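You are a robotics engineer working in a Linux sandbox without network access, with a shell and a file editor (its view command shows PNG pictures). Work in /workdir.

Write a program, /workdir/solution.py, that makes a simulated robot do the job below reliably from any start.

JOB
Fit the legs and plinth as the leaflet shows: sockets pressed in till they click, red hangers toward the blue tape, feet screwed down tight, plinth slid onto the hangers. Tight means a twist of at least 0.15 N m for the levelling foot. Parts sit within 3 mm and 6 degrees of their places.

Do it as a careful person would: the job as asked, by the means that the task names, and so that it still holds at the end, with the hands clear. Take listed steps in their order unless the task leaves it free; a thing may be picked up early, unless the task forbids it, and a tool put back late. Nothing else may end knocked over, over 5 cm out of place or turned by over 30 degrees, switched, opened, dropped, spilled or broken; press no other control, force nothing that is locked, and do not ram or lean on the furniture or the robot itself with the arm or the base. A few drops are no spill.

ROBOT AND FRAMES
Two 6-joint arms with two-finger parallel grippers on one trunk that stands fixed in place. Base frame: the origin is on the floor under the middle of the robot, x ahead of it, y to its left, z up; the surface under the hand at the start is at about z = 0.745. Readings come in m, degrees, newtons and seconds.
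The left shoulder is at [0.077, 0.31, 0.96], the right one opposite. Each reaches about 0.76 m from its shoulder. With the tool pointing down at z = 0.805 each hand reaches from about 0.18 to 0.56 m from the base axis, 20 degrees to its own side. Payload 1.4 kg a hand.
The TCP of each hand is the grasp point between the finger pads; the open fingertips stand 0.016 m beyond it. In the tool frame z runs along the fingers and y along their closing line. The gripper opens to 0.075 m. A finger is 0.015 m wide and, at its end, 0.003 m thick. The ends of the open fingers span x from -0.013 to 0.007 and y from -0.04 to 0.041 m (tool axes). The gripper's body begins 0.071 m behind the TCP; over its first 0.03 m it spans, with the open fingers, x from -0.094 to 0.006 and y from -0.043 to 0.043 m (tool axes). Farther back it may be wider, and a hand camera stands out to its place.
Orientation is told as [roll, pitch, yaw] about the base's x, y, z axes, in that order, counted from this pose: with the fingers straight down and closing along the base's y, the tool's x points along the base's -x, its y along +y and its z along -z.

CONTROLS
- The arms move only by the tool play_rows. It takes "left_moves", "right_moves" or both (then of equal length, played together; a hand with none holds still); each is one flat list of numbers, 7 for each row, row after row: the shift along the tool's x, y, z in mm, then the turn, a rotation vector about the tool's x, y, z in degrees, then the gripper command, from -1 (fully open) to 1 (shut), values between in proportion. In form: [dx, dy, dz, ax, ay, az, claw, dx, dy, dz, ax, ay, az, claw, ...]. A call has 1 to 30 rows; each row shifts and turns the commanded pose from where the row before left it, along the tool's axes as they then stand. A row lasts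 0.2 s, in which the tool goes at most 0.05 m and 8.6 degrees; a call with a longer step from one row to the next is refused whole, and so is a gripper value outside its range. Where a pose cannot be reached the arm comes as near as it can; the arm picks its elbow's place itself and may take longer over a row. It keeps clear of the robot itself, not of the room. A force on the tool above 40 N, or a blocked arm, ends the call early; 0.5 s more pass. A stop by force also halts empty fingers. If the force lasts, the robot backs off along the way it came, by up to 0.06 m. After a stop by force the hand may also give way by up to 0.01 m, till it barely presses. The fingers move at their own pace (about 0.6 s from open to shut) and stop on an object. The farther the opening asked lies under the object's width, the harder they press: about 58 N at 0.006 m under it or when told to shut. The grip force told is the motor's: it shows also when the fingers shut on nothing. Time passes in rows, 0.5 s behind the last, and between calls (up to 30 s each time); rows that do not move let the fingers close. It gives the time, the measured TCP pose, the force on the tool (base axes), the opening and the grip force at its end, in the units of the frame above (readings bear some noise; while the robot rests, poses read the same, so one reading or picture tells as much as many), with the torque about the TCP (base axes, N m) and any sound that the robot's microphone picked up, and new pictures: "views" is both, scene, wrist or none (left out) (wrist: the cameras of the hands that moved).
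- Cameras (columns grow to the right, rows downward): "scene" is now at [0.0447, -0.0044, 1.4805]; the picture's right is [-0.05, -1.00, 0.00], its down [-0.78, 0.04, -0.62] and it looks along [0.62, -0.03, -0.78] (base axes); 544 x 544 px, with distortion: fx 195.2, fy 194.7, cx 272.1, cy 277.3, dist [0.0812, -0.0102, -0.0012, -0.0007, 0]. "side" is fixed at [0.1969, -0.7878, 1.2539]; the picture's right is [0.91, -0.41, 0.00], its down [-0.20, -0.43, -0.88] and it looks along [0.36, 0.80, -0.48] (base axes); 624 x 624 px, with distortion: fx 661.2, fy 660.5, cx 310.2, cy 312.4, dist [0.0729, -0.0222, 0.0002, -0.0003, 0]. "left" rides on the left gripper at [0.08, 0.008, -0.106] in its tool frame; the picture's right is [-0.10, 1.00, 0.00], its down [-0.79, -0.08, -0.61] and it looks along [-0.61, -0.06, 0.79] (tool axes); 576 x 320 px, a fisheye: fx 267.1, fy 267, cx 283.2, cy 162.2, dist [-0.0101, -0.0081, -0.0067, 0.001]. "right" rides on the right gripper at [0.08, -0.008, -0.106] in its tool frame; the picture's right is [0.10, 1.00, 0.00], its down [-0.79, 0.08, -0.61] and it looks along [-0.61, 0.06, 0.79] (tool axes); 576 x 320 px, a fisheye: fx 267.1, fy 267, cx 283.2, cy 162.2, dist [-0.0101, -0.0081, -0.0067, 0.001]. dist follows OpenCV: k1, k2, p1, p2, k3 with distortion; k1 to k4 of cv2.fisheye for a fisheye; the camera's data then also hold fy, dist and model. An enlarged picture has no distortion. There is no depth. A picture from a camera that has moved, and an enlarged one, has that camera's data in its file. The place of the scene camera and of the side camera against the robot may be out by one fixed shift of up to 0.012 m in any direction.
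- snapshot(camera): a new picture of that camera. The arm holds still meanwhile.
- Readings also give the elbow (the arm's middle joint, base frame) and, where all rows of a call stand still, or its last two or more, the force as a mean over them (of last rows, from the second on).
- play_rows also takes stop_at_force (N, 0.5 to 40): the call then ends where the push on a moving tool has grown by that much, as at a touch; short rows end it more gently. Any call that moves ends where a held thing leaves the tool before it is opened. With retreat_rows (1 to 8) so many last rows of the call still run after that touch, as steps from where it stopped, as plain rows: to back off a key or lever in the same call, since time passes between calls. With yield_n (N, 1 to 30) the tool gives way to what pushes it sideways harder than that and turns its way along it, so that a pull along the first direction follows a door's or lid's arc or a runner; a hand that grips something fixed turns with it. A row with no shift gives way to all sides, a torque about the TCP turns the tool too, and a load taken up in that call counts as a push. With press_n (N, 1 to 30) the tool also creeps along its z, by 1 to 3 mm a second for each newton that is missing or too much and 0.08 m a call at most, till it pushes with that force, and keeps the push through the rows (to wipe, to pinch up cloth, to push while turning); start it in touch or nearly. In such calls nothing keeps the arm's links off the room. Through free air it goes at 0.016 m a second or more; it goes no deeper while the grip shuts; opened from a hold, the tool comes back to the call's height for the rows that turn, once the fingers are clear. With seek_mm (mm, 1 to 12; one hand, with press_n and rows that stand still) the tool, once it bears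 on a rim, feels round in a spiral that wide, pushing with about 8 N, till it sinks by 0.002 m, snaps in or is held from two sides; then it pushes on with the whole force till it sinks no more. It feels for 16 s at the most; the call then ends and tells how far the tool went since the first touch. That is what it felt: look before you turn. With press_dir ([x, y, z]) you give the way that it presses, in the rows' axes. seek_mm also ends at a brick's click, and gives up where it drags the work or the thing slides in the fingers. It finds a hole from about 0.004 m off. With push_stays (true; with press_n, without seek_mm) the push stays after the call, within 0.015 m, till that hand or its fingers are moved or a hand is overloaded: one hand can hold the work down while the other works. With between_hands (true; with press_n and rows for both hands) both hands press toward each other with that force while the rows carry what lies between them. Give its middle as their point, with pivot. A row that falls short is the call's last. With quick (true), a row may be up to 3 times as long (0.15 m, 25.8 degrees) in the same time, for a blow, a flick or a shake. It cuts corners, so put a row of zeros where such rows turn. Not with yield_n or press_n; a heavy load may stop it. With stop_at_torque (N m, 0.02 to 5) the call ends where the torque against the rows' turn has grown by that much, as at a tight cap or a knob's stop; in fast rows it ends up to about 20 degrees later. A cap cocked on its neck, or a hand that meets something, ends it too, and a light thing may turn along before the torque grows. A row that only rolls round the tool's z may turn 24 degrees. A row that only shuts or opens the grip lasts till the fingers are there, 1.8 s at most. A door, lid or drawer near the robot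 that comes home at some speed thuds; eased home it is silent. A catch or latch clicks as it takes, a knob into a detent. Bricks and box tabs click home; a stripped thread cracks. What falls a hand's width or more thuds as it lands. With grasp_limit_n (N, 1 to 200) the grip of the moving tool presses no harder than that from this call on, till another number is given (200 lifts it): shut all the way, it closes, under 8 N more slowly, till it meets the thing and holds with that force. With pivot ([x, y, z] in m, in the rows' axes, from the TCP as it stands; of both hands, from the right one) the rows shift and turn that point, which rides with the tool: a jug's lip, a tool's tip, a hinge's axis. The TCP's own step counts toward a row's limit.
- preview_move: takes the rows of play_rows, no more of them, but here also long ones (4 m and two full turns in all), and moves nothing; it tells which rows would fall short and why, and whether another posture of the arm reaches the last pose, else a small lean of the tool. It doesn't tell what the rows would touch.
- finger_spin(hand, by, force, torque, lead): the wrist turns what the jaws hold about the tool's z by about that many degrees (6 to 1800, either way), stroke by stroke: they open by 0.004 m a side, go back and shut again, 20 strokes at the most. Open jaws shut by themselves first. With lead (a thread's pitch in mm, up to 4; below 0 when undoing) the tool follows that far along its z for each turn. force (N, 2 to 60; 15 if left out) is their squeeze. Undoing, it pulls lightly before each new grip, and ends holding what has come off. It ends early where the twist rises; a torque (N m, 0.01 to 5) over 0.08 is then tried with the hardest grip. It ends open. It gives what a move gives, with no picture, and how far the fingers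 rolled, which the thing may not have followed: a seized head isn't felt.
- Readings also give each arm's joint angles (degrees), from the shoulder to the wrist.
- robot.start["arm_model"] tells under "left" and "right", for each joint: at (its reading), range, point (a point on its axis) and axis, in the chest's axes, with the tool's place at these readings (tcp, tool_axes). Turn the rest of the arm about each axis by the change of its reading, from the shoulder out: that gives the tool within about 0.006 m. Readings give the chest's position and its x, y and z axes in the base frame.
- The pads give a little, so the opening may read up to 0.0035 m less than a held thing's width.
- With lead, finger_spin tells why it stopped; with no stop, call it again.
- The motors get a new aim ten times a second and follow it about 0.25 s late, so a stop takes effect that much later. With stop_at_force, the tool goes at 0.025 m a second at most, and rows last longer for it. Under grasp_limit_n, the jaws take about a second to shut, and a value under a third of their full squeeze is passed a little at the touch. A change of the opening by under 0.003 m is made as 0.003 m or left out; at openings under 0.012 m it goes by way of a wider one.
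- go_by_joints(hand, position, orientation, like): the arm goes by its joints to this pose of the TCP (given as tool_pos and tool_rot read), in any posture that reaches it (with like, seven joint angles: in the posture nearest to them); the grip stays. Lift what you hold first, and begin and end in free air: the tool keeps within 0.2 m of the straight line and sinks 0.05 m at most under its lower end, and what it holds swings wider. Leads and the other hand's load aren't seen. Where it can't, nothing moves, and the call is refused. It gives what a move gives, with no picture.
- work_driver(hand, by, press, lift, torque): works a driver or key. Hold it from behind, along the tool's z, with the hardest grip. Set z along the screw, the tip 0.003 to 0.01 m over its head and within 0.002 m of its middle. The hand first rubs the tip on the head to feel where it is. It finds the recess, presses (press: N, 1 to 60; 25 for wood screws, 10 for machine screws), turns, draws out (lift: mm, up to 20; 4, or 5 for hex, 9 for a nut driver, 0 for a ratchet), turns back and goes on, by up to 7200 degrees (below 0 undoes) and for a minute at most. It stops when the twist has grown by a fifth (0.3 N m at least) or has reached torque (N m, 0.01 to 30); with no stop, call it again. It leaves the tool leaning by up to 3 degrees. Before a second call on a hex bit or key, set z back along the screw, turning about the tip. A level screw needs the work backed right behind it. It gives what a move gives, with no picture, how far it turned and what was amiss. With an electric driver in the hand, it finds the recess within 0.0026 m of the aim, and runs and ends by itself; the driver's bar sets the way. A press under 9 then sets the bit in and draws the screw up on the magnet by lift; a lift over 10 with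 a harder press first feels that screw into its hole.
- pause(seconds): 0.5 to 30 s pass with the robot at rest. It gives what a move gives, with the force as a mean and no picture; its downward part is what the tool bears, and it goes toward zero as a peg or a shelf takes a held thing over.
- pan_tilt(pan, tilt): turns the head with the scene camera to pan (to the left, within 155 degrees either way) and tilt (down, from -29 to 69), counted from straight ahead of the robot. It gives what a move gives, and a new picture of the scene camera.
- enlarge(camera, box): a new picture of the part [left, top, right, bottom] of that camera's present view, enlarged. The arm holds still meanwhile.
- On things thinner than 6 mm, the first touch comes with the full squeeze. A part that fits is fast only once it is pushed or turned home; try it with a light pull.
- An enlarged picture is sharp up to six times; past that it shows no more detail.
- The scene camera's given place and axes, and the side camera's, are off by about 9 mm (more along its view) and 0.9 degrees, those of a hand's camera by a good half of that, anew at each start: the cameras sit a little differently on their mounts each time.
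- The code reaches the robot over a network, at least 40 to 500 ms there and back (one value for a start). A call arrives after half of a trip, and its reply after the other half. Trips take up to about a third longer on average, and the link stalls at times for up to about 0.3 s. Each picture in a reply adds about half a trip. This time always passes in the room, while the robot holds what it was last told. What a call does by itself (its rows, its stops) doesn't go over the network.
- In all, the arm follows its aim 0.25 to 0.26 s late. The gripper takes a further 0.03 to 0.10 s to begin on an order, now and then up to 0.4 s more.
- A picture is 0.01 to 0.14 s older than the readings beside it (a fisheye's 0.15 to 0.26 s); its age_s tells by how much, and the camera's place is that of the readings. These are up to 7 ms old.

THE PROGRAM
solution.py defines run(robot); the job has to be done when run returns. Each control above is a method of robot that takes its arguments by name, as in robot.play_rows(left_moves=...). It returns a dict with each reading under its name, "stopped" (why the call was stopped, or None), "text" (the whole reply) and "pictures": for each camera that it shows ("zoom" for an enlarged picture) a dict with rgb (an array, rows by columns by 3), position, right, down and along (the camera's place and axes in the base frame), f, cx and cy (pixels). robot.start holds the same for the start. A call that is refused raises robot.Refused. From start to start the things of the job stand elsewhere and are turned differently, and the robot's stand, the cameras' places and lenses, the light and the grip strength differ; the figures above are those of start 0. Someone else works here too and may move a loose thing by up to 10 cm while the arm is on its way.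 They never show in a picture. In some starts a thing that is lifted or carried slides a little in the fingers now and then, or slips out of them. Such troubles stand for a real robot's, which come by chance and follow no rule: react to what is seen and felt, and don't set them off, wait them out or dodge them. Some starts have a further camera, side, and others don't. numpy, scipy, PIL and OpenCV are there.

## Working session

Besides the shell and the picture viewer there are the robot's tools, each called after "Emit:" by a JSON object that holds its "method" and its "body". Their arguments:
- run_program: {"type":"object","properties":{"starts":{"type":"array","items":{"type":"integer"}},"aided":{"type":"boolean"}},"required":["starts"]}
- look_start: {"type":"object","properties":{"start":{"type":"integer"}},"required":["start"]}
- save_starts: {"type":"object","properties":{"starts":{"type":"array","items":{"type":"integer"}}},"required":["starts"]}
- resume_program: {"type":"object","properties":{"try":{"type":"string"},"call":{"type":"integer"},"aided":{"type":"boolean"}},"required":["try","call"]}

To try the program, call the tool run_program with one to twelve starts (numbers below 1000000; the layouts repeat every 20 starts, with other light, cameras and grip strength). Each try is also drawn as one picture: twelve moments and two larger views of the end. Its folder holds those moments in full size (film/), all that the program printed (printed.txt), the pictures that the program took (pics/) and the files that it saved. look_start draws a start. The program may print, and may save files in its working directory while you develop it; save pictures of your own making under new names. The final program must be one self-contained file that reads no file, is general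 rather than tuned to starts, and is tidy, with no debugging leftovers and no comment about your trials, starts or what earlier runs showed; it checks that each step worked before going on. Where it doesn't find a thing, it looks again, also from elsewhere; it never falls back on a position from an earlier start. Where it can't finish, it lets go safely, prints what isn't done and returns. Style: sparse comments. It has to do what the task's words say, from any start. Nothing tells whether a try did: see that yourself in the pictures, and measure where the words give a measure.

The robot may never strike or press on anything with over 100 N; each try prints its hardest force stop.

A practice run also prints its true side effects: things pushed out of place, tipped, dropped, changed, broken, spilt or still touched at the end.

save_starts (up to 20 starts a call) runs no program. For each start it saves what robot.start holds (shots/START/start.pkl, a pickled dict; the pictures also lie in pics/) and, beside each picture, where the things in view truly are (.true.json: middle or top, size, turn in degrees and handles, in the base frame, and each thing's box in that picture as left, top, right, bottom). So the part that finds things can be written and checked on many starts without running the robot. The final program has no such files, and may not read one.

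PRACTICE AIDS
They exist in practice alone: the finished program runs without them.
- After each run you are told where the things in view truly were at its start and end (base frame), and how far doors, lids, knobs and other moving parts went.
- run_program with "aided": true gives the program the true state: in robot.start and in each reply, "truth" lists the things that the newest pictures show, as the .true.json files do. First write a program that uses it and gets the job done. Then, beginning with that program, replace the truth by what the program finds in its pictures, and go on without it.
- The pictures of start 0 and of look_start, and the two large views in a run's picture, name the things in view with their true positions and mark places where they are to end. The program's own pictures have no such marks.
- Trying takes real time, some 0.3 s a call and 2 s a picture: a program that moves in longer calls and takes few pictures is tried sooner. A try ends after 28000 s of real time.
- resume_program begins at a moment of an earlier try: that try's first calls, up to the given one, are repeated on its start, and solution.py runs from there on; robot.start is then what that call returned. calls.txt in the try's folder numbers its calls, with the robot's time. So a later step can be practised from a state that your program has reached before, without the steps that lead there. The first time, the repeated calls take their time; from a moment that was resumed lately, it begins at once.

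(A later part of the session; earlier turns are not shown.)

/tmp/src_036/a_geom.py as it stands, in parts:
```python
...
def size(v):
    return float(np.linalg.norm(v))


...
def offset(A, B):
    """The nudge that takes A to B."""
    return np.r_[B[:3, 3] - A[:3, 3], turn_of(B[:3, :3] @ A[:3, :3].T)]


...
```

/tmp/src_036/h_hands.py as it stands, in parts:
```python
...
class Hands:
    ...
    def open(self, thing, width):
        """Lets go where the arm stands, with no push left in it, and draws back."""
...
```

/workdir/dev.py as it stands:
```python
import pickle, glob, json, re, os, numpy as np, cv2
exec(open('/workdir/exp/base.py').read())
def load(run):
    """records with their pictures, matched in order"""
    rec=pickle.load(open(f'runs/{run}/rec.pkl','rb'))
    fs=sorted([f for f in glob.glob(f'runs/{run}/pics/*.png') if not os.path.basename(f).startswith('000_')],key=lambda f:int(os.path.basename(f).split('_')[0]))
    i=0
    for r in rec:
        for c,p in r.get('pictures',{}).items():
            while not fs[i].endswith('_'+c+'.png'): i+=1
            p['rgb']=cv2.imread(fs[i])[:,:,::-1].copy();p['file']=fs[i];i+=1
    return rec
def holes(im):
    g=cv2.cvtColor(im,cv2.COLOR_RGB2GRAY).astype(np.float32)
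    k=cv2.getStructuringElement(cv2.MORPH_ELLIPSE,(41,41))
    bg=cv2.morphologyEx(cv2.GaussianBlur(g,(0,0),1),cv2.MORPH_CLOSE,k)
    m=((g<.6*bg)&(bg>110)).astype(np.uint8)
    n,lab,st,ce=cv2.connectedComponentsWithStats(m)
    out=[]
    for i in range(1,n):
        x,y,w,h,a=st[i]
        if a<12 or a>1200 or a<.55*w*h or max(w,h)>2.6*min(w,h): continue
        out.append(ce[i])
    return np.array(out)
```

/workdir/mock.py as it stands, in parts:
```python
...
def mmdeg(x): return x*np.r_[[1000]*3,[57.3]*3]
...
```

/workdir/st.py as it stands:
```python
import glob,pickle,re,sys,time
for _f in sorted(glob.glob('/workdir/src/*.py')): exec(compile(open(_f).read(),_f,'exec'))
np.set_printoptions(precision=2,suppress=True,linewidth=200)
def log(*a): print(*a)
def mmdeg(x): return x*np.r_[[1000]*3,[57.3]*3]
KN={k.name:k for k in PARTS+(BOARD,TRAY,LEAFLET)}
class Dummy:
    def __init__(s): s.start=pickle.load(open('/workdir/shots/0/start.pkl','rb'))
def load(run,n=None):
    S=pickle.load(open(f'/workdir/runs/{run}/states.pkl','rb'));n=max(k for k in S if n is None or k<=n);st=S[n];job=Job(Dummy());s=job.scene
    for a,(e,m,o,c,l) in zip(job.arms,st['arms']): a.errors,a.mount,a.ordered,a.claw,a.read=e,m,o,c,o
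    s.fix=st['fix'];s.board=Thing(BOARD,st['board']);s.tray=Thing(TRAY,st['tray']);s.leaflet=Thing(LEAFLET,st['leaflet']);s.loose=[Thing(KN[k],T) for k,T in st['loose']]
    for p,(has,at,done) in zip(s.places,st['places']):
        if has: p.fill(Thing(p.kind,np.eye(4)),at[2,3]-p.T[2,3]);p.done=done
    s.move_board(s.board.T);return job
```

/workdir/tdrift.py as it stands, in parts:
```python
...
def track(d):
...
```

```bash
cd /workdir && ls runs | tail -22 && ls runs/036_start583 | head -20 && sed -n 515,560p runs/036_start583/calls.txt | cut -c1-200 && cat exp/e21.py && cat exp/dev.py | head -120
```

```text
034_start417
034_start418
035_start1006
035_start1063
035_start301
035_start417
036_start520
036_start541
036_start562
036_start583
036_start604
036_start625
036_start646
036_start667
036_start688
036_start709
037_start688
038_start688
039_start688
040_start688
041_start583
042_start583
calls.txt
film
film.png
pics
printed.txt
solution.py
515 861.0 s enlarge
516 861.3 s enlarge
517 861.6 s enlarge
518 861.9 s enlarge
519 862.2 s enlarge
520 868.1 s play_rows
521 872.5 s play_rows
522 872.7 s enlarge
523 876.0 s play_rows
524 876.2 s enlarge
525 877.5 s play_rows
526 878.4 s play_rows
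527 879.8 s play_rows
528 880.6 s play_rows
529 881.5 s play_rows
530 883.0 s play_rows
531 884.4 s play_rows
532 891.2 s play_rows
533 892.3 s play_rows
534 893.6 s play_rows
535 894.9 s play_rows
536 896.6 s play_rows
537 903.5 s play_rows
538 903.7 s enlarge
539 905.3 s play_rows
540 906.2 s play_rows
541 907.1 s play_rows
542 909.7 s play_rows
543 910.6 s play_rows
544 912.1 s play_rows
545 913.6 s play_rows
546 918.1 s play_rows
547 920.8 s play_rows
548 921.0 s snapshot
549 921.3 s enlarge
550 921.7 s enlarge
551 921.9 s enlarge
552 922.2 s enlarge
553 922.5 s enlarge
554 922.9 s enlarge
555 923.2 s enlarge
556 923.5 s enlarge
557 923.8 s enlarge
558 924.1 s enlarge
559 930.8 s play_rows
560 933.5 s play_rows

def log(*a): print(*a)
class W:
    def __init__(s,r): s.r=r;s.Refused=r.Refused;s.start=dict(r.start,pictures=r.snapshot(camera='right')['pictures'])
    def __getattr__(s,n): return getattr(s.r,n)
def run(robot):
    w=W(robot);arm=Arm(w,'right');arm.claw=1.0
    def show(tag):
        r=robot.snapshot(camera='right');T=[t for t in r['truth'] if 'socket' in t['name'] or 'floor' in t['name']]
        print(tag,repr(arm.heard),np.round(arm.read[:3,3],4),np.round(arm.force,1),[(t['name'][-6:],t['centre'],t['tilt'],t['foot_top_z']) for t in T if t['centre'][1]<-.04]);arm.heard=''
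    show('start');arm.rest();show('rest');base=arm.read;at=(0,0,.01)
    last=0
    for f in (6,14,22,30,2):
        arm.play([arm.pushing(base,-UP*x,at) for x in np.linspace(last,f,4)]+[arm.pushing(base,-UP*f,at)]*2);last=f;show(f'press {f}')
    base=arm.read;last=0
    for tw in (.3,.6,.9,1.2,1.6,2.0):
        arm.play([arm.pushing(base,-UP*15,at,np.array([0,x,0])) for x in np.linspace(last,tw,4)]+[arm.pushing(base,-UP*15,at,np.array([0,tw,0]))]*2);last=tw;show(f'lever {tw}')
    last=0
    for f in (2,6,14,22,30,2):
        arm.play([arm.pushing(base,-UP*x,at) for x in np.linspace(last,f,4)]+[arm.pushing(base,-UP*f,at)]*2);last=f;show(f'press {f}')
    base=arm.read;last=0
    for f in (2,4,6,8,11):
        arm.play([arm.pushing(base,UP*x,at) for x in np.linspace(last,f,4)]+[arm.pushing(base,UP*f,at)]*2);last=f;show(f'pull {f}')
    for f in (0,6,14,22,30,2):
        arm.play([arm.pushing(base,-UP*x,at) for x in np.linspace(-last,f,6)]+[arm.pushing(base,-UP*f,at)]*2);last=-f;show(f'press {f}')


import pickle, traceback, time
np.set_printoptions(precision=2, suppress=True, linewidth=250)
LOG=open('log.txt','w');DBG=[0];CUR={}
def log(*a):
    r=CUR.get('r');print(f"[{len(r.rec)-1} {r.clock:.0f}]" if r else '',*[np.round(x,3 if np.abs(x).max()<1.001 and np.ndim(x) else 2) if isinstance(x,(np.ndarray,float)) else x for x in a],file=LOG,flush=True)
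def mmdeg(x): return x*np.r_[[1000]*3,[57.3]*3]
def _draw(name,view,items,blockers=()):
    im=(255*(view.rgb/255.)**.6).astype(np.uint8)[:,:,::-1].copy()
    for sh,T in items:
        P,u,n=seen_edges(sh,T,view,blockers)
        for q in u: cv2.circle(im,(int(round(q[0]*8)),int(round(q[1]*8))),8,(0,255,0),-1,cv2.LINE_AA,3)
    DBG[0]+=1;cv2.putText(im,f'{DBG[0]} {name}',(4,22),0,.7,(255,255,0),2)
    cv2.imwrite(f'dbg_{DBG[0]:03d}_{name.replace(" ","_")}.jpg',im,[1,85]);return DBG[0]
def dbg(name,view,shape,T,found,blockers=()):
    log(f'    #{_draw(name,view,[(shape,found.T)],blockers)}',name,f'{found.support:.2f}/{found.count}',np.round(mmdeg(offset(T,found.T)),1))
def dbg_scene(s):
    log(f'    #{_draw("scene",s.view,[(t.kind.shape,t.T) for t in s.things])} SURVEY board',s.board.T[:2,3],yaw_of(s.board.T),s.board_fit.support,'missing',[s.missing(k) for k in PARTS],[(t.kind.name,t.info[0],round(float(t.info[2]),2)) for t in s.loose if t.info[2]<.76])
def dbg_more(s): log('    MORE missing',[s.missing(k) for k in PARTS],[(t.kind.name,t.info) for t in s.loose[-2:] if hasattr(t,'info')])
class Recorder:
    def __init__(s, robot):
        s._r, s.start, s.Refused, s.rec, s.clock = robot, robot.start, robot.Refused, [], 0
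        s._keep('start', {}, robot.start)
    def _keep(s, name, k, r):
        s.clock=r.get('clock',s.clock)
        s.rec.append(dict(call=name, args=k, **{a: (v if a != 'pictures' else {c: {x: y for x, y in p.items() if x != 'rgb'} for c, p in v.items()}) for a, v in r.items()}))
        if r.get('heard') or r.get('stopped'): log('      !',name,r.get('heard'),r.get('stopped'))
        if 'out of reach' in r.get('text',''): log('      !',[l[:170] for l in r['text'].split('\n') if 'out of reach' in l])
        if s.clock>LIMIT: raise SystemExit('time')
    def __getattr__(s, name):
        def f(**k):
            r = getattr(s._r, name)(**k); s._keep(name, k, r)
            return r
        return f
    def save(s): pickle.dump(s.rec, open('rec.pkl', 'wb'))
LIMIT=1700
_run=run
def run(robot):
    r=CUR['r']=Recorder(robot);t0=time.time()
    try: _run(r)
    except BaseException: log(traceback.format_exc())
    finally: log('END real',time.time()-t0,'cpu',time.process_time());r.save()
STATES={}
def state_of(job):
    s=job.scene
    return dict(arms=[(a.errors,a.mount,a.ordered,a.claw,{k:(v if k!='rgb' else np.zeros(v.shape,np.uint8)[:,:,:0]) for k,v in a.lens.items()}) for a in job.arms],arm=job.arms.index(job.arm) if job.arm else None,
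      fix=s.fix,board=s.board.T,tray=s.tray.T,leaflet=s.leaflet.T,loose=[(t.kind.name,t.T) for t in s.loose],places=[(bool(p.thing),p.at,p.done) for p in s.places])
_step=Job.step
def _logged_step(job,place,begun):
    n=len(CUR['r'].rec)-1;STATES[n]=state_of(job);pickle.dump(STATES,open('states.pkl','wb'))
    log('STEP',place.kind.name,job.scene.places.index(place))
    return _step(job,place,begun)
Job.step=_logged_step
```

```bash
cd /workdir && cat mock.py && cat tdrag.py && cat tdrift.py
```

```text
import sys,glob,pickle,time,traceback,os
for _f in sorted(glob.glob('/workdir/src/*.py')): exec(compile(open(_f).read(),_f,'exec'))
np.set_printoptions(precision=2,suppress=True,linewidth=200)
VERB=os.environ.get('V');OUT=[]
def log(*a):
    if VERB: print(*a)
    if a[0]=='MOVE': OUT.append(f"{a[1][0].upper()}{a[2][:2]}{'' if a[4] else '~'}{a[3]:.0f}")
    if a[0] in('TROUBLE','DRAG','HIT','REACH'): OUT.append(' '.join(map(str,a)))
def dbg(*a,**k): pass
def dbg_scene(*a): pass
dbg_more=dbg_scene
def mmdeg(x): return x*np.r_[[1000]*3,[57.3]*3]
KN={k.name:k for k in PARTS+(BOARD,TRAY,LEAFLET)}
class Mock:
    def __init__(s,n):
        s.start=pickle.load(open(f'shots/{n}/start.pkl','rb'));s.things=[Thing(KN[k],T) for k,T in pickle.load(open(f'shots/scene{n}.pkl','rb'))]
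        s.board=[t for t in s.things if t.kind is BOARD][0];s.cmd={h:Arm(s,h).read for h in SIDE};s.T=dict(s.cmd);s.w={h:.075 for h in SIDE};s.held={};s.on={};s.clock=0;s.calls=0;s.pics=0;s.hits=set();s.P=places()
    def reply(s,**k):
        r={'stopped':None,'text':'','left_joint angles':[0]*7,'right_joint angles':[0]*7};s.calls+=1
        for h in SIDE:
            r.update({h+'_tool_pos':s.T[h][:3,3],h+'_tool_rot':Rotation.from_matrix((s.T[h]@DOWN)[:3,:3]).as_euler('xyz',degrees=True),h+'_width':s.w[h],h+'_ft_force':[0,0,0],h+'_ft_torque':[0,0,0.6],h+'_grip_force':0})
        r.update(k);return r
    class Refused(Exception): pass
    def go_by_joints(s,hand,position,orientation,like):
        s.cmd[hand]=s.T[hand];return s.reply()
    def enlarge(s,camera,box):
        s.pics+=1;return s.reply(pictures={'zoom':dict(rgb=np.zeros((8,8,3)),f=1,cx=4,cy=4)})
    def seat(s,t):
        for p in s.P:
            T=s.board.T@p.T
            if p.kind is t.kind and size((t.T-T)[:2,3])<.03 and t.T[2,2]>.9: return T
    def play_rows(s,stop_at_torque=None,grasp_limit_n=None,**k):
        (key,rows),=k.items();h=key[:-6];rows=np.reshape(rows,(-1,7));extra={};s.clock+=.7+.2*len(rows)
        assert 1<=len(rows)<=30 and np.linalg.norm(rows[:,:3],axis=1).max()<=50 and np.linalg.norm(rows[:,3:6],axis=1).max()<=8.6
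        for r in rows:
            old=s.T[h];s.cmd[h]=s.cmd[h]@pose(turn(np.radians(r[3:6])),r[:3]*MM);T=s.cmd[h];w=.0375*(1-r[6])
            q=joints(h,T)
            if slack(q)<-1 and ('R',s.calls) not in s.hits: s.hits.add(('R',s.calls));log('REACH',np.round(q))
            if h in s.held and w>s.w[h]:
                t=s.held.pop(h)[0];S=s.seat(t)
                if S is not None:
                    if t not in s.on: t.T=raised(S,.0105 if t.kind is FOOT else 0)
                    s.on[t]=inv(s.board.T)@t.T
            if h in s.held:
                t,H=s.held[h]
                if t in s.on and t.kind is FOOT:
                    gap=t.T[2,3]-s.seat(t)[2,3]+offset(old,T)[5]/6.28*.003
                    t.T=raised(t.T,max(gap,0)-(t.T[2,3]-s.seat(t)[2,3]))
                    if gap<0: s.cmd[h]=old;extra['stopped']='torque';break
                elif t in s.on:
                    B=T@H@inv(s.on[t]);s.board.T=pose(level(B),[*B[:2,3],BOARD_Z])
                    for u in s.on: u.T=s.board.T@s.on[u]
                else:
                    t.T=T@H;S=s.seat(t);z=(S[2,3] if S is not None else JOB.scene.grounded(t.kind.shape,t.T)[2,3])-t.T[2,3]
                    if S is not None and t.kind is FOOT: z+=.0105
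                    if S is not None and z>-.002: T=moved(T,(S-t.T)[:3,3]*[1,1,0]);t.T=T@H
                    if z>0: T=raised(T,z);t.T=T@H
                    if z>.02 and t.kind is SOCKET: extra['heard']='snap'
            else:
                s.w[h]=w
                if w<.001:
                    c=(T@PAD)[:3,3];t=min([t for t in s.things if t.kind in PARTS],key=lambda t:Bulk([t],0).gap(c[None],reach=1,over=0))
                    G=inv(t.T)@T;s.w[h]=.016 if t.kind is PLINTH else .0424 if t.kind is FOOT else .026 if t.kind is POST else (.0502 if abs(G[1,1])>.7 else .0349) if t.kind is HANGER else (.0345 if (G@PAD)[2,3]>.006 else .05);s.held[h]=(t,inv(T)@t.T)
            s.T[h]=T
            b=hand_balls(h,s.w[h],s.w[h]);b[:,3]=np.maximum(0,b[:,3]-.004);mine=s.held.get(h,[None])[0]
            for t in s.things:
                if t is not mine and size(t.middle-T[:3,3])<.45:
                    P=apply(T,b[:,:3]);g=Bulk([t],0).gap(P,b[:,3],over=0)
                    if mine and mine not in s.on and s.seat(mine) is None and t.kind not in(TRAY,BOARD): g=min(g,Bulk([t],0).gap(apply(mine.T,mine.kind.shape.points[::4]),over=0))
                    if g<-.001 and (s.calls,t) not in s.hits: s.hits.add((s.calls,t));log('HIT',t.kind.name,f'{g*1000:.0f}',[f.name for f in traceback.extract_stack()][-5:-3])
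        return s.reply(**extra)
def search(shape,guesses,*a,**k):
    if not hasattr(shape,'corners'): return Fit(np.eye(4),1,99)
    c=[t for t in R.things if t.kind.shape is shape] or [R.board];t=min(c,key=lambda t:size((t.T-guesses[0])[:3,3]))
    return Fit(nearest_alike(t.kind,t.T,guesses[0]),1,99)
def hunt(shape,T,*a,**k): return search(shape,[T])
def fit(shape,T,*a,**k): return search(shape,[T])
def right_way_round(kind,T,*a): return T
def survey(s):
    s.loose=[Thing(t.kind,t.T) for t in R.things if t.kind in PARTS and t not in R.on]
    s.tray,s.leaflet=[[Thing(t.kind,t.T) for t in R.things if t.kind is k][0] for k in(TRAY,LEAFLET)];s.board=s.board or Thing(BOARD,R.board.T);s.move_board(R.board.T);R.pics+=8
Scene.survey=survey
Scene.find_more=lambda *a:None
Arm.pushing=lambda s,order,force,at=None,twist=(0,0,0): nudged(order,np.r_[0,0,force[2]*.0012,0,0,twist[2]/9.5])
Arm.learn=lambda s,*a:s.sightings.append(0)
for n in map(int,sys.argv[1:]):
    R=Mock(n);OUT.clear();t0=time.time()
    if os.environ.get('PRE'): exec(os.environ['PRE'])
    try: JOB=Job(R);JOB.work()
    except Exception: OUT.append(traceback.format_exc())
    print(n,f'{time.time()-t0:.0f}s sim {R.clock:.0f} calls {R.calls} pics {R.pics} done {sum(p.done for p in JOB.scene.places)}:',' '.join(o[:60] if 'Traceback' not in o else o[-400:] for o in OUT)[:700],flush=True)
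exec(open('st.py').read())
def rd(r,h): return pose(Rotation.from_euler('xyz',r[h+'_tool_rot'],degrees=True).as_matrix(),r[h+'_tool_pos'])@DOWN
for d in sorted(glob.glob('runs/02[457]_start*')+glob.glob('runs/034_*')):
    try: rec=pickle.load(open(d+'/rec.pkl','rb'));L=open(d+'/log.txt').read().split('\n')
    except Exception: continue
    for n,l in enumerate(L):
        if ' DRAG ' in l:
            h=l.split()[3];m=next((x for x in L[n:n+14] if 'dragged' in x),None);tk=next((x for x in L[n:n+14] if ' take ' in x),None)
            if not m: continue
            i=int(tk[1:].split()[0]);j=int(m[1:].split()[0]);A=rd(rec[i],h)
            out=[]
            for k in (i+1,j):
                if h+'_tool_rot' not in rec[k]: continue
                B=rd(rec[k],h);o=mmdeg(offset(A,B));tilt=angle((B@inv(A))[:3,2],UP)
                out.append(f"move {o[:2].round()} yaw {o[5]:.0f} tilt {tilt:.1f} F {np.round(rec[k][h+'_ft_force'],1)} Tz {rec[k][h+'_ft_torque'][2]}")
            print(d[5:],h[0],re.sub(r'\s+',' ',l.split(h)[1]),f"w{rec[i][h+'_width']*1000:.0f}",' | '.join(out))
exec(open('st.py').read())
def rd(r,h): return pose(Rotation.from_euler('xyz',r[h+'_tool_rot'],degrees=True).as_matrix(),r[h+'_tool_pos'])@DOWN
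def track(d):
    rec=pickle.load(open(d+'/rec.pkl','rb'));O={h:rd(rec[0],h) for h in SIDE};out=[]
    for i,r in enumerate(rec):
        if r['call']=='go_by_joints':
            a=r['args'];O[a['hand']]=pose(Rotation.from_euler('xyz',a['orientation'],degrees=True).as_matrix(),a['position'])@DOWN
        if r['call']=='play_rows':
            k=next(k for k in r['args'] if k.endswith('_moves'));h=k[:-6];rows=np.reshape(r['args'][k],(-1,7))
            for x in rows: O[h]=O[h]@pose(turn(np.radians(x[3:6])),x[:3]*MM)
            out.append((i,h,O[h],rd(r,h),r,len(rows)))
            if r['stopped'] or 'out of reach' in r['text']: O[h]=rd(r,h)
    return rec,out
if __name__=='__main__':
  for d in sorted(glob.glob('runs/02[3457]_start*')+glob.glob('runs/034_*')):
    try: rec,out=track(d)
    except Exception as e: continue
    s=''
    for h in SIDE:
        P=[(i,mmdeg(offset(O,R))) for i,hh,O,R,r,n in out if hh==h and size(O[:3,3]-[.1,.53*SIDE[h],.98])<.002]
        s+=f" {h[0]}: "+' '.join(f"{size(o[:3]):.0f}/{size(o[3:]):.1f}" for i,o in P if size(o[:3])>4 or size(o[3:])>.9)+f" (n{len(P)})"
    print(d[5:],s)
```

```bash
cd /workdir && cat runs/041_start583/printed.txt | cut -c1-400 | head -60; echo ------; cat runs/042_start583/printed.txt | cut -c1-400 | head -60; ls runs/042_start583 runs/041_start583; ls runs/036_start583/pics | wc -l; ls runs/036_start583/pics | sed -n 1,12p
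```

```text
clock: 890.3
left_tool_pos: [0.1013, 0.5298, 0.9795]
left_tool_rot: [-0.3, -0.1, 80.0]
left_ft_force: [-0.2, -0.3, -0.2]
left_ft_torque: [0.02, -0.01, 0.03]
left_width: 0.0391
left_grip_force: 0.0
left_joint angles: [-79.9, 1.1, 0.0, 103.6, 75.2, 89.7, 0.0]
left_elbow: [0.0641, 0.3249, 1.2239]
right_tool_pos: [0.3937, 0.0518, 0.9336]
right_tool_rot: [6.0, -17.7, 10.7]
right_ft_force: [-0.2, 0.3, 0.2]
right_ft_torque: [0.01, 0.02, -0.01]
right_width: 0.0342
right_grip_force: 58.0
right_joint angles: [45.4, 41.1, 0.0, 59.0, 61.9, 94.9, 32.9]
right_elbow: [0.1959, -0.162, 1.159]
right joints allow a turn about the tool's z of: [80.0, -150.0]
chest position: [0.0, 0.0002, 0.9599]
chest axes: [[1.0, 0.0, 0.0], [0.0, 1.0, 0.0], [0.0, 0.0, 1.0]]
head pan, tilt: [3.4, 62.9]
------
clock: 894.0
left_tool_pos: [0.1013, 0.5298, 0.9795]
left_tool_rot: [-0.3, -0.1, 80.0]
left_ft_force: [-0.3, -0.3, -0.2]
left_ft_torque: [0.02, -0.01, 0.03]
left_width: 0.0391
left_grip_force: 0.0
left_joint angles: [-79.9, 1.1, 0.0, 103.6, 75.2, 89.7, 0.0]
left_elbow: [0.0641, 0.3249, 1.2239]
right_tool_pos: [0.3802, 0.0751, 0.9267]
right_tool_rot: [5.9, -18.5, 16.6]
right_ft_force: [0.3, 0.9, 0.6]
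right_ft_torque: [0.01, 0.01, 0.02]
right_width: 0.0342
right_grip_force: 58.0
right_joint angles: [48.5, 42.7, 0.0, 58.0, 60.4, 94.5, 30.1]
right_elbow: [0.1919, -0.151, 1.154]
right joints allow a turn about the tool's z of: [90.0, -150.0]
chest position: [0.0, 0.0002, 0.9599]
chest axes: [[1.0, 0.0, 0.0], [0.0, 1.0, 0.0], [0.0, 0.0, 1.0]]
head pan, tilt: [3.4, 62.9]
runs/041_start583:
calls.txt
film
film.png
printed.txt
solution.py

runs/042_start583:
calls.txt
film
film.png
printed.txt
solution.py
500
000_left.json
000_left.png
000_right.json
000_right.png
000_scene.json
000_scene.png
000_side.json
000_side.png
004_scene.json
004_scene.png
005_zoom.json
005_zoom.png
```

```bash
cd /workdir && python3 tdrag.py 2>&1 | cut -c1-230 | head -50; cat runs/040_start688/printed.txt | cut -c1-220 | head -40; cat st.py; sed -n 1,100p src/a_geom.py | grep -n "^def \|^class " 
```

```text
024_start201 r  [-80. 40. 0. 0. 0. -20.] w33 move [-99.  68.] yaw -21 tilt 2.1 F [-0.4 -3.9  1.3] Tz -0.08 | move [-104.   75.] yaw -21 tilt 2.0 F [ 3.1 -1.   2.4] Tz -0.28
024_start201 r  [ 0. -40. 0. 0. 0. -20.] w25 move [-15.   3.] yaw -16 tilt 2.5 F [ 0.9  1.1 -0.8] Tz 0.55 | move [-12.  -0.] yaw -21 tilt 2.5 F [-0.9  3.9  0.9] Tz 0.43
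024_start202 r  [-80. 40. 0. 0. 0. -20.] w33 move [-93.  64.] yaw -21 tilt 2.3 F [ 6.3 -0.5 -0.3] Tz -0.05 | move [-99.  68.] yaw -21 tilt 2.3 F [ 3.8 -0.4  1.4] Tz -0.2
024_start205 l  [-80. 40. 0. 0. 0. 0.] w33 move [-66.  34.] yaw 0 tilt 2.9 F [ 3.5 -2.9 -0.5] Tz 0.1 | move [-73.  38.] yaw 0 tilt 1.3 F [ 4.5 -4.5 -0.4] Tz 0.13
024_start209 l  [-80. -40. 0. 0. 0. 0.] w33 move [-69. -38.] yaw -1 tilt 1.6 F [ 4.4 -0.6  0.5] Tz -0.19 | move [-77. -40.] yaw -0 tilt 1.4 F [ 3.6 -1.2  1.5] Tz -0.22
024_start214 r  [-80. -40. 0. 0. 0. 0.] w33 move [-61. -32.] yaw -1 tilt 4.4 F [ 2.6  1.3 -0.4] Tz -0.09 | move [-79. -40.] yaw -0 tilt 0.3 F [1.6 0.8 5. ] Tz -0.11
024_start217 r  [-80. 0. 0. 0. 0. -20.] w33 move [-98.  30.] yaw -21 tilt 0.8 F [ 2.3 -1.6  1.2] Tz -0.07 | move [-103.   30.] yaw -21 tilt 0.9 F [ 5.1 -0.5  2.8] Tz -0.19
024_start218 r  [-80. -20. 0. 0. 0. -10.] w33 move [-82.  -4.] yaw -11 tilt 2.9 F [3.4 1.  1.5] Tz -0.09 | move [-92.  -5.] yaw -10 tilt 1.2 F [ 3.2 -0.3  1.6] Tz -0.16
025_start203 r  [-60. -40. 0. 0. 0. 20.] w33 move [-19. -58.] yaw 18 tilt 2.6 F [3.2 3.9 0.4] Tz -0.17 | move [-21. -59.] yaw 19 tilt 2.0 F [2.1 2.6 0.6] Tz -0.32
025_start208 r  [-80. -40. 0. 0. 0. 0.] w33 move [-66. -34.] yaw -1 tilt 3.1 F [ 0.   1.2 -0.2] Tz -0.05 | move [-74. -39.] yaw -0 tilt 1.6 F [3.1 1.1 2.1] Tz -0.13
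025_start210 r  [-80. -40. 0. 0. 0. 0.] w33 move [-62. -32.] yaw -1 tilt 4.4 F [5.2 2.9 3.2] Tz -0.07 | move [-71. -39.] yaw -0 tilt 2.3 F [2.6 2.9 5.8] Tz -0.15
025_start211 r  [-80. -40. 0. 0. 0. 0.] w33 move [-66. -35.] yaw -1 tilt 2.8 F [3.1 1.2 1.4] Tz -0.07 | move [-70. -34.] yaw -1 tilt 2.5 F [7.4 1.6 3.4] Tz -0.16
025_start212 r  [-80. 40. 0. 0. 0. -10.] w33 move [-85.  50.] yaw -12 tilt 1.9 F [ 2.2 -2.3  2.4] Tz -0.21 | move [-94.  55.] yaw -10 tilt 1.8 F [ 3.  -0.6  3.2] Tz -0.26
025_start213 l  [-80. -40. 0. 0. 0. -20.] w33 move [-38. -20.] yaw -18 tilt 2.7 F [2.2 0.9 0.2] Tz 0.25 | move [-46. -23.] yaw -20 tilt 1.6 F [0.1 1.9 0.2] Tz 0.2
025_start216 l  [-80. -40. 0. 0. 0. 0.] w33 move [-64. -31.] yaw -1 tilt 2.5 F [5.4 0.2 1.5] Tz -0.25 | move [-83. -41.] yaw -0 tilt 0.6 F [ 4.3 -3.8  2.2] Tz -0.13
025_start219 r  [-80. -40. 0. 0. 0. 0.] w33 move [-66. -36.] yaw -1 tilt 2.8 F [3.6 2.1 0.5] Tz -0.04 | move [-71. -36.] yaw -1 tilt 2.2 F [5.6 1.5 4.8] Tz -0.19
027_start301 r  [-80. 40. 0. 0. 0. -20.] w33 move [-99.  68.] yaw -21 tilt 1.6 F [-2.8 -5.7 -0.3] Tz -0.02 | move [-102.   74.] yaw -21 tilt 1.7 F [ 2.5 -1.8  1.9] Tz -0.45
027_start305 l  [-80. 40. 0. 0. 0. 0.] w33 move [-65.  33.] yaw 0 tilt 2.8 F [ 2.4 -1.6  0.4] Tz 0.13 | move [-72.  36.] yaw 0 tilt 1.7 F [ 5.  -2.5  0.6] Tz 0.11
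027_start306 l  [-80. 0. 0. 0. 0. -20.] w33 move [-100.   22.] yaw -21 tilt 2.4 F [ 2.2 -1.8 -0.2] Tz -0.1 | move [-106.   25.] yaw -21 tilt 2.2 F [ 2.4 -2.4  1.1] Tz -0.28
027_start309 l  [-80. -20. 0. 0. 0. -10.] w33 move [-83.  -5.] yaw -11 tilt 1.6 F [ 3.5 -1.1  0.2] Tz -0.11 | move [-91.  -6.] yaw -10 tilt 1.0 F [ 3.1 -0.9  0.6] Tz -0.14
027_start312 r  [-80. 40. 0. 0. 0. -10.] w33 move [-88.  50.] yaw -12 tilt 1.8 F [ 2.1 -1.1  3.6] Tz -0.11 | move [-91.  52.] yaw -11 tilt 1.8 F [ 2.1 -2.7  2.5] Tz -0.4
027_start314 r  [-80. -40. 0. 0. 0. 0.] w33 move [-60. -33.] yaw -1 tilt 4.2 F [3.6 2.4 1.3] Tz -0.11 | move [-64. -37.] yaw 0 tilt 3.3 F [7.  3.7 5.3] Tz -0.15
027_start314 r  [-20. 0. 0. 0. 0. 0.] w33 move [-8. -0.] yaw -1 tilt 2.3 F [4.6 1.  0.7] Tz 0.02 | move [-15.  -1.] yaw -1 tilt 1.1 F [3.4 0.1 0.4] Tz -0.07
034_start1006 l  [-80. 0. 0. 0. 0. -20.] w33 move [-105.   22.] yaw -21 tilt 2.3 F [ 3.4 -3.  -0.1] Tz -0.18 | move [-106.   25.] yaw -21 tilt 1.9 F [ 1.7 -0.8  1.8] Tz -0.39
034_start1020 r  [-80. 20. 0. 0. 0. -20.] w33 move [-94.  47.] yaw -22 tilt 1.9 F [2.9 0.1 0.8] Tz -0.17 | move [-98.  49.] yaw -21 tilt 1.9 F [ 3.7 -1.   2. ] Tz -0.19
034_start1063 r  [-60. -40. 0. 0. 0. 20.] w33 move [-18. -57.] yaw 18 tilt 1.9 F [ 4.1  4.4 -0.6] Tz -0.2 | move [-21. -61.] yaw 20 tilt 2.0 F [-0.5  0.6  0.6] Tz -0.25
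034_start1068 r  [-80. -40. 0. 0. 0. 0.] w33 move [-70. -36.] yaw -1 tilt 2.1 F [ 3.5  2.1 -2. ] Tz -0.09 | move [-75. -40.] yaw -0 tilt 1.6 F [ 6.4  2.3 -2.2] Tz -0.14
034_start1071 r  [-80. -40. 0. 0. 0. 0.] w33 move [-61. -30.] yaw -1 tilt 4.0 F [ 5.4  2.7 -0.9] Tz -0.1 | move [-68. -33.] yaw -0 tilt 3.2 F [4.  1.9 4.8] Tz -0.18
034_start1079 r  [-80. -40. 0. 0. 0. 0.] w33 move [-71. -40.] yaw -1 tilt 2.1 F [ 5.9  4.6 -0.1] Tz -0.09 | move [-74. -40.] yaw -1 tilt 1.7 F [ 2.  -1.   0.8] Tz -0.27
034_start301 r  [-80. 40. 0. 0. 0. -20.] w33 move [-99.  70.] yaw -22 tilt 1.9 F [-0.1 -3.7  0.9] Tz -0.07 | move [-105.   78.] yaw -20 tilt 2.1 F [6.8 2.  1.5] Tz -0.36
034_start416 l  [-80. -40. 0. 0. 0. 0.] w33 move [-65. -32.] yaw -0 tilt 2.5 F [1.6 3.2 2.8] Tz -0.19 | move [-77. -40.] yaw 0 tilt 1.8 F [1.1 3.8 2.1] Tz -0.14
034_start417 r  [-80. 0. 0. 0. 0. -20.] w33 move [-98.  30.] yaw -21 tilt 0.6 F [ 6.6  2.9 -0.2] Tz 0.04 | move [-104.   31.] yaw -20 tilt 1.2 F [3.8 0.  0.3] Tz -0.18
034_start418 r  [-80. -20. 0. 0. 0. -10.] w33 move [-81.  -7.] yaw -12 tilt 2.4 F [4.5 0.8 1.1] Tz -0.12 | move [-86.  -7.] yaw -11 tilt 2.0 F [ 4.7 -0.3  2.1] Tz -0.27
start '' [ 0.3139 -0.1636  0.8   ] [4.4 1.5 0.8] [(' floor', [0.391, -0.071, 0.765], 0, [0.756, 0.774]), ('socket', [0.317, -0.158, 0.784], 3, [0.764, 0.803])]
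rest '' [ 0.316  -0.1619  0.7997] [2.2 0.9 0.2] [(' floor', [0.391, -0.071, 0.765], 0, [0.756, 0.774]), ('socket', [0.317, -0.158, 0.784], 3, [0.764, 0.803])]
press 6 '' [ 0.3161 -0.162   0.7993] [-0.6 -0.5  6.6] [(' floor', [0.391, -0.071, 0.765], 0, [0.756, 0.774]), ('socket', [0.317, -0.158, 0.784], 3, [0.764, 0.803])]
press 14 '' [ 0.3163 -0.1625  0.7986] [-0.6 -0.1 13.1] [(' floor', [0.391, -0.071, 0.765], 0, [0.756, 0.774]), ('socket', [0.317, -0.158, 0.784], 3, [0.764, 0.803])]
press 22 '' [ 0.3158 -0.1626  0.7964] [-1.4  0.3 21. ] [(' floor', [0.391, -0.071, 0.767], 2, [0.753, 0.782]), ('socket', [0.316, -0.158, 0.782], 3, [0.762, 0.801])]
press 30 '' [ 0.3165 -0.1637  0.7958] [-0.6  1.5 27.9] [(' floor', [0.391, -0.071, 0.767], 2, [0.753, 0.782]), ('socket', [0.317, -0.158, 0.781], 2, [0.762, 0.8])]
press 2 '' [ 0.3162 -0.1626  0.7984] [-0.2 -0.   0.4] [(' floor', [0.391, -0.072, 0.765], 0, [0.756, 0.774]), ('socket', [0.317, -0.158, 0.783], 2, [0.764, 0.802])]
lever 0.3 '' [ 0.3165 -0.1633  0.7978] [ 0.5  0.8 14.2] [(' floor', [0.391, -0.072, 0.765], 0, [0.756, 0.774]), ('socket', [0.317, -0.158, 0.783], 2, [0.764, 0.802])]
lever 0.6 '' [ 0.3157 -0.1627  0.7978] [ 2.1  0.7 14.7] [(' floor', [0.391, -0.072, 0.765], 0, [0.756, 0.774]), ('socket', [0.317, -0.158, 0.783], 2, [0.764, 0.802])]
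lever 0.9 '' [ 0.3153 -0.1637  0.7979] [ 2.   1.4 13.4] [(' floor', [0.391, -0.072, 0.765], 0, [0.756, 0.774]), ('socket', [0.317, -0.158, 0.783], 2, [0.764, 0.802])]
lever 1.2 '' [ 0.3138 -0.1636  0.7983] [ 1.9  0.6 13.4] [(' floor', [0.391, -0.072, 0.765], 0, [0.756, 0.774]), ('socket', [0.317, -0.158, 0.783], 2, [0.764, 0.802])]
lever 1.6 '' [ 0.313  -0.1639  0.7985] [ 4.1  1.4 14.6] [(' floor', [0.391, -0.072, 0.765], 0, [0.756, 0.774]), ('socket', [0.316, -0.158, 0.783], 2, [0.764, 0.802])]
lever 2.0 '' [ 0.3108 -0.1647  0.7977] [ 6.2  1.7 13.2] [(' floor', [0.391, -0.072, 0.765], 0, [0.756, 0.774]), ('socket', [0.316, -0.158, 0.783], 1, [0.764, 0.802])]
press 2 '' [ 0.3155 -0.1624  0.798 ] [1.2 0.1 1.8] [(' floor', [0.391, -0.072, 0.765], 0, [0.756, 0.775]), ('socket', [0.316, -0.158, 0.783], 2, [0.764, 0.802])]
press 6 '' [ 0.3159 -0.1628  0.798 ] [1.5 1.  7.4] [(' floor', [0.391, -0.072, 0.765], 0, [0.756, 0.775]), ('socket', [0.316, -0.158, 0.783], 2, [0.764, 0.802])]
press 14 '' [ 0.3158 -0.1627  0.7977] [ 0. -0. 15.] [(' floor', [0.391, -0.072, 0.765], 0, [0.756, 0.775]), ('socket', [0.316, -0.158, 0.783], 2, [0.764, 0.802])]
press 22 '' [ 0.3157 -0.1633  0.796 ] [-1.7  0.3 21.6] [(' floor', [0.39, -0.072, 0.767], 2, [0.754, 0.78]), ('socket', [0.316, -0.158, 0.781], 2, [0.762, 0.8])]
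press 30 '' [ 0.3159 -0.1637  0.7955] [-3.2  0.8 28.6] [(' floor', [0.39, -0.072, 0.767], 2, [0.754, 0.78]), ('socket', [0.316, -0.158, 0.781], 2, [0.762, 0.8])]
press 2 '' [ 0.3155 -0.1629  0.7969] [2.1 1.9 1. ] [(' floor', [0.39, -0.072, 0.767], 2, [0.754, 0.78]), ('socket', [0.316, -0.158, 0.781], 2, [0.763, 0.8])]
pull 2 '' [ 0.3152 -0.1627  0.7973] [ 1.3  1.4 -0.1] [(' floor', [0.39, -0.072, 0.766], 1, [0.754, 0.778]), ('socket', [0.316, -0.158, 0.782], 2, [0.763, 0.8])]
pull 4 '' [ 0.3153 -0.1627  0.7984] [-0.4  1.  -2.1] [(' floor', [0.391, -0.072, 0.765], 0, [0.756, 0.774]), ('socket', [0.316, -0.158, 0.783], 2, [0.764, 0.802])]
pull 6 '' [ 0.3148 -0.1627  0.7986] [-0.1  0.8 -4.1] [(' floor', [0.391, -0.072, 0.765], 0, [0.756, 0.774]), ('socket', [0.316, -0.158, 0.783], 2, [0.764, 0.802])]
pull 8 '' [ 0.3144 -0.1632  0.7993] [ 1.3  1.3 -5.4] [(' floor', [0.39, -0.072, 0.765], 0, [0.756, 0.774]), ('socket', [0.316, -0.158, 0.783], 2, [0.764, 0.802])]
pull 11 '' [ 0.3118 -0.1639  0.8029] [ 0.4  1.  -6.2] [(' floor', [0.388, -0.074, 0.767], 1, [0.756, 0.779]), ('socket', [0.313, -0.16, 0.787], 1, [0.768, 0.805])]
press 0 '' [ 0.3134 -0.1645  0.7986] [ 0.  -0.2  1.9] [(' floor', [0.388, -0.075, 0.765], 0, [0.756, 0.774]), ('socket', [0.314, -0.161, 0.783], 1, [0.764, 0.802])]
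press 6 '' [ 0.3137 -0.1653  0.7985] [-0.4 -0.1  6.7] [(' floor', [0.388, -0.075, 0.765], 0, [0.756, 0.774]), ('socket', [0.314, -0.161, 0.783], 1, [0.764, 0.802])]
press 14 '' [ 0.3138 -0.1654  0.7981] [-0.8  0.  14.6] [(' floor', [0.388, -0.075, 0.765], 0, [0.756, 0.774]), ('socket', [0.314, -0.16, 0.783], 1, [0.764, 0.801])]
press 22 '' [ 0.3138 -0.1659  0.7961] [-1.2  0.1 22.5] [(' floor', [0.388, -0.075, 0.766], 1, [0.754, 0.778]), ('socket', [0.314, -0.161, 0.781], 1, [0.763, 0.8])]
press 30 '' [ 0.3126 -0.1651  0.795 ] [-2.4 -0.8 29.2] [(' floor', [0.388, -0.075, 0.766], 2, [0.754, 0.779]), ('socket', [0.314, -0.161, 0.781], 2, [0.763, 0.8])]
press 2 '' [ 0.313  -0.1646  0.7969] [-0.5 -0.1  0.5] [(' floor', [0.388, -0.075, 0.766], 1, [0.754, 0.778]), ('socket', [0.314, -0.16, 0.782], 1, [0.763, 0.8])]
import glob,pickle,re,sys,time
for _f in sorted(glob.glob('/workdir/src/*.py')): exec(compile(open(_f).read(),_f,'exec'))
np.set_printoptions(precision=2,suppress=True,linewidth=200)
def log(*a): print(*a)
def mmdeg(x): return x*np.r_[[1000]*3,[57.3]*3]
KN={k.name:k for k in PARTS+(BOARD,TRAY,LEAFLET)}
class Dummy:
    def __init__(s): s.start=pickle.load(open('/workdir/shots/0/start.pkl','rb'))
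def load(run,n=None):
    S=pickle.load(open(f'/workdir/runs/{run}/states.pkl','rb'));n=max(k for k in S if n is None or k<=n);st=S[n];job=Job(Dummy());s=job.scene
    for a,(e,m,o,c,l) in zip(job.arms,st['arms']): a.errors,a.mount,a.ordered,a.claw,a.read=e,m,o,c,o
    s.fix=st['fix'];s.board=Thing(BOARD,st['board']);s.tray=Thing(TRAY,st['tray']);s.leaflet=Thing(LEAFLET,st['leaflet']);s.loose=[Thing(KN[k],T) for k,T in st['loose']]
    for p,(has,at,done) in zip(s.places,st['places']):
        if has: p.fill(Thing(p.kind,np.eye(4)),at[2,3]-p.T[2,3]);p.done=done
    s.move_board(s.board.T);return job
16:class Trouble(Exception):
22:def unit(v):
27:def size(v):
31:def turn(vector):
35:def turn_of(R):
39:def pose(R=None, p=(0, 0, 0)):
47:def shift(x=0.0, y=0.0, z=0.0):
51:def rot(axis, degrees):
59:def inv(T):
63:def apply(T, P):
67:def moved(T, v):
71:def raised(T, dz):
75:def nudged(T, x):
80:def offset(A, B):
85:def angle(a, b):
89:def yaw_of(T):
93:def wrap(degrees, period=360):
97:def level(T):
```

```bash
cd /workdir && cat > tmiss.py <<'EOF'
exec(open('tdrift.py').read().split("if __name__")[0])
A=[]
for d in sorted(glob.glob('runs/02[457]_start*')+glob.glob('runs/034_*')):
    try: rec,out=track(d)
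    except Exception as e: continue
    big=[]
    for i,h,O,R,r,n in out:
        if n>=7 and i+1<len(rec) and rec[i+1]['call']=='enlarge' and not r['stopped'] and R[2,3]>0.83 and 'out of reach' not in r['text']:
            o=mmdeg(offset(O,R));A.append((size(o[:3]),size(o[3:])))
            if size(o[:3])>10: big.append(f"{i}{h[0]}:{size(o[:3]):.0f}/{size(o[3:]):.1f}/w{r[h+'_width']*1000:.0f}")
    if big: print(d[5:],' '.join(big[:12]))
A=np.array(A);print(len(A),np.percentile(A,[50,90,97,99,99.7],axis=0).T)
EOF
python3 tmiss.py 2>&1 | cut -c1-220 | tail -50; grep -n "def square" -A4 src/*.py; cat exp/e12.py; cat final.sh build.sh
```

```text
024_start201 1244r:14/2.1/w16
024_start202 1301r:13/2.4/w16
024_start204 1140l:11/1.8/w16
024_start205 1116l:17/3.4/w16
024_start209 1232r:10/1.5/w16 1248r:13/2.8/w16
024_start214 373l:11/1.0/w40 1164r:10/2.0/w16 1201r:14/2.3/w16
024_start215 1014r:11/0.5/w16 1030r:13/2.4/w16
024_start217 1038r:13/2.2/w16 1054r:12/2.5/w16
024_start218 1250r:14/2.2/w16
025_start203 1133r:11/3.0/w16 1151r:12/2.5/w16
025_start208 1186r:10/2.1/w16
025_start210 1177r:10/1.1/w16 1190r:13/2.5/w16
025_start211 1099r:13/3.3/w16
025_start213 1148r:14/2.5/w16 1165r:14/2.7/w16
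025_start216 1214r:15/2.1/w16
025_start219 1097r:11/1.5/w16 1113r:12/1.8/w16
027_start304 1082r:10/1.5/w16
027_start305 1157r:13/2.5/w16 1178l:12/1.9/w16 1189l:10/2.4/w16
027_start306 1121r:14/2.1/w16 1138r:10/2.1/w16
027_start307 1155r:19/2.6/w16
027_start309 1053r:14/2.0/w16 1070r:14/2.2/w16
027_start312 1108r:14/2.4/w16 1130r:23/4.6/w16
027_start314 1346r:17/3.9/w16
027_start315 1007r:14/2.5/w16
034_start1006 1080r:15/1.8/w16 1097r:18/1.8/w16
034_start1020 1081r:11/2.2/w16 1099r:13/2.1/w16
034_start1063 1191r:11/2.9/w16
034_start1068 1148r:14/2.7/w16
034_start1071 1119r:15/2.8/w16
034_start416 1194r:13/2.4/w16
034_start417 1139r:15/1.6/w16 1157r:16/2.6/w16
034_start418 1150r:13/2.6/w16
1637 [[ 2.66  5.03  9.91 13.68 15.73]
 [ 0.4   0.73  1.66  2.53  2.95]]
src/b_shapes.py:7:def square(side):
src/b_shapes.py-8-    return rect(-side / 2, side / 2, -side / 2, side / 2)
src/b_shapes.py-9-
src/b_shapes.py-10-
src/b_shapes.py-11-def circle(radius, x=0.0, y=0.0, n=32):


_work=Job.work
def _work2(job):
    _work(job);s=job.scene;log('DONE',[int(p.done) for p in s.places])
    if not STRIP or not all(p.done for p in s.places[10:14]) or int(CUR['r'].clock)%2: return
    place=s.places[12];foot=place.thing;arm,G,span=job.plan.stroke(foot);foot.T=pose(None,foot.T[:3,3])
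    job.hover(Move(0,arm,foot,G=G,width=.0424));B,view=job.look_at(place);T=pose(None,(B@place.at)[:3,3]);job.glide(T@G,10*MM);arm.settle(T@G,1.5*MM,2)
    arm.grip(0,grasp_limit_n=200);r0=arm.read;arm.heard=''
    for tw in (.3,.3,.5,.5,.7,.7,.9,.9,1.1,1.1,1.4,1.4,1.7,1.7):
        arm.play(line(arm.ordered,arm.pushing(arm.read,-UP*18,inv(G)[:3,3],-UP*tw),12*MM,2));log('  strip',tw,mmdeg(offset(r0,arm.read))[5],arm.reply[arm.hand+'_ft_torque'],arm.heard)
    job.open(foot,.0424);log('yaw',yaw_of(B),yaw_of(job.look_at(place)[0]));job.survey()
STRIP=False
Job.work=_work2
LIMIT=3600
#!/bin/sh
# src/*.py without the #DBG lines -> solution.py
cat src/*.py | grep -v '#DBG$' > solution.py
python3 -m py_compile solution.py
#!/bin/sh
# ./build.sh [extra files] : src/*.py (+ dev extras) -> solution.py
cat src/*.py "$@" > solution.py
python3 -m py_compile solution.py
```

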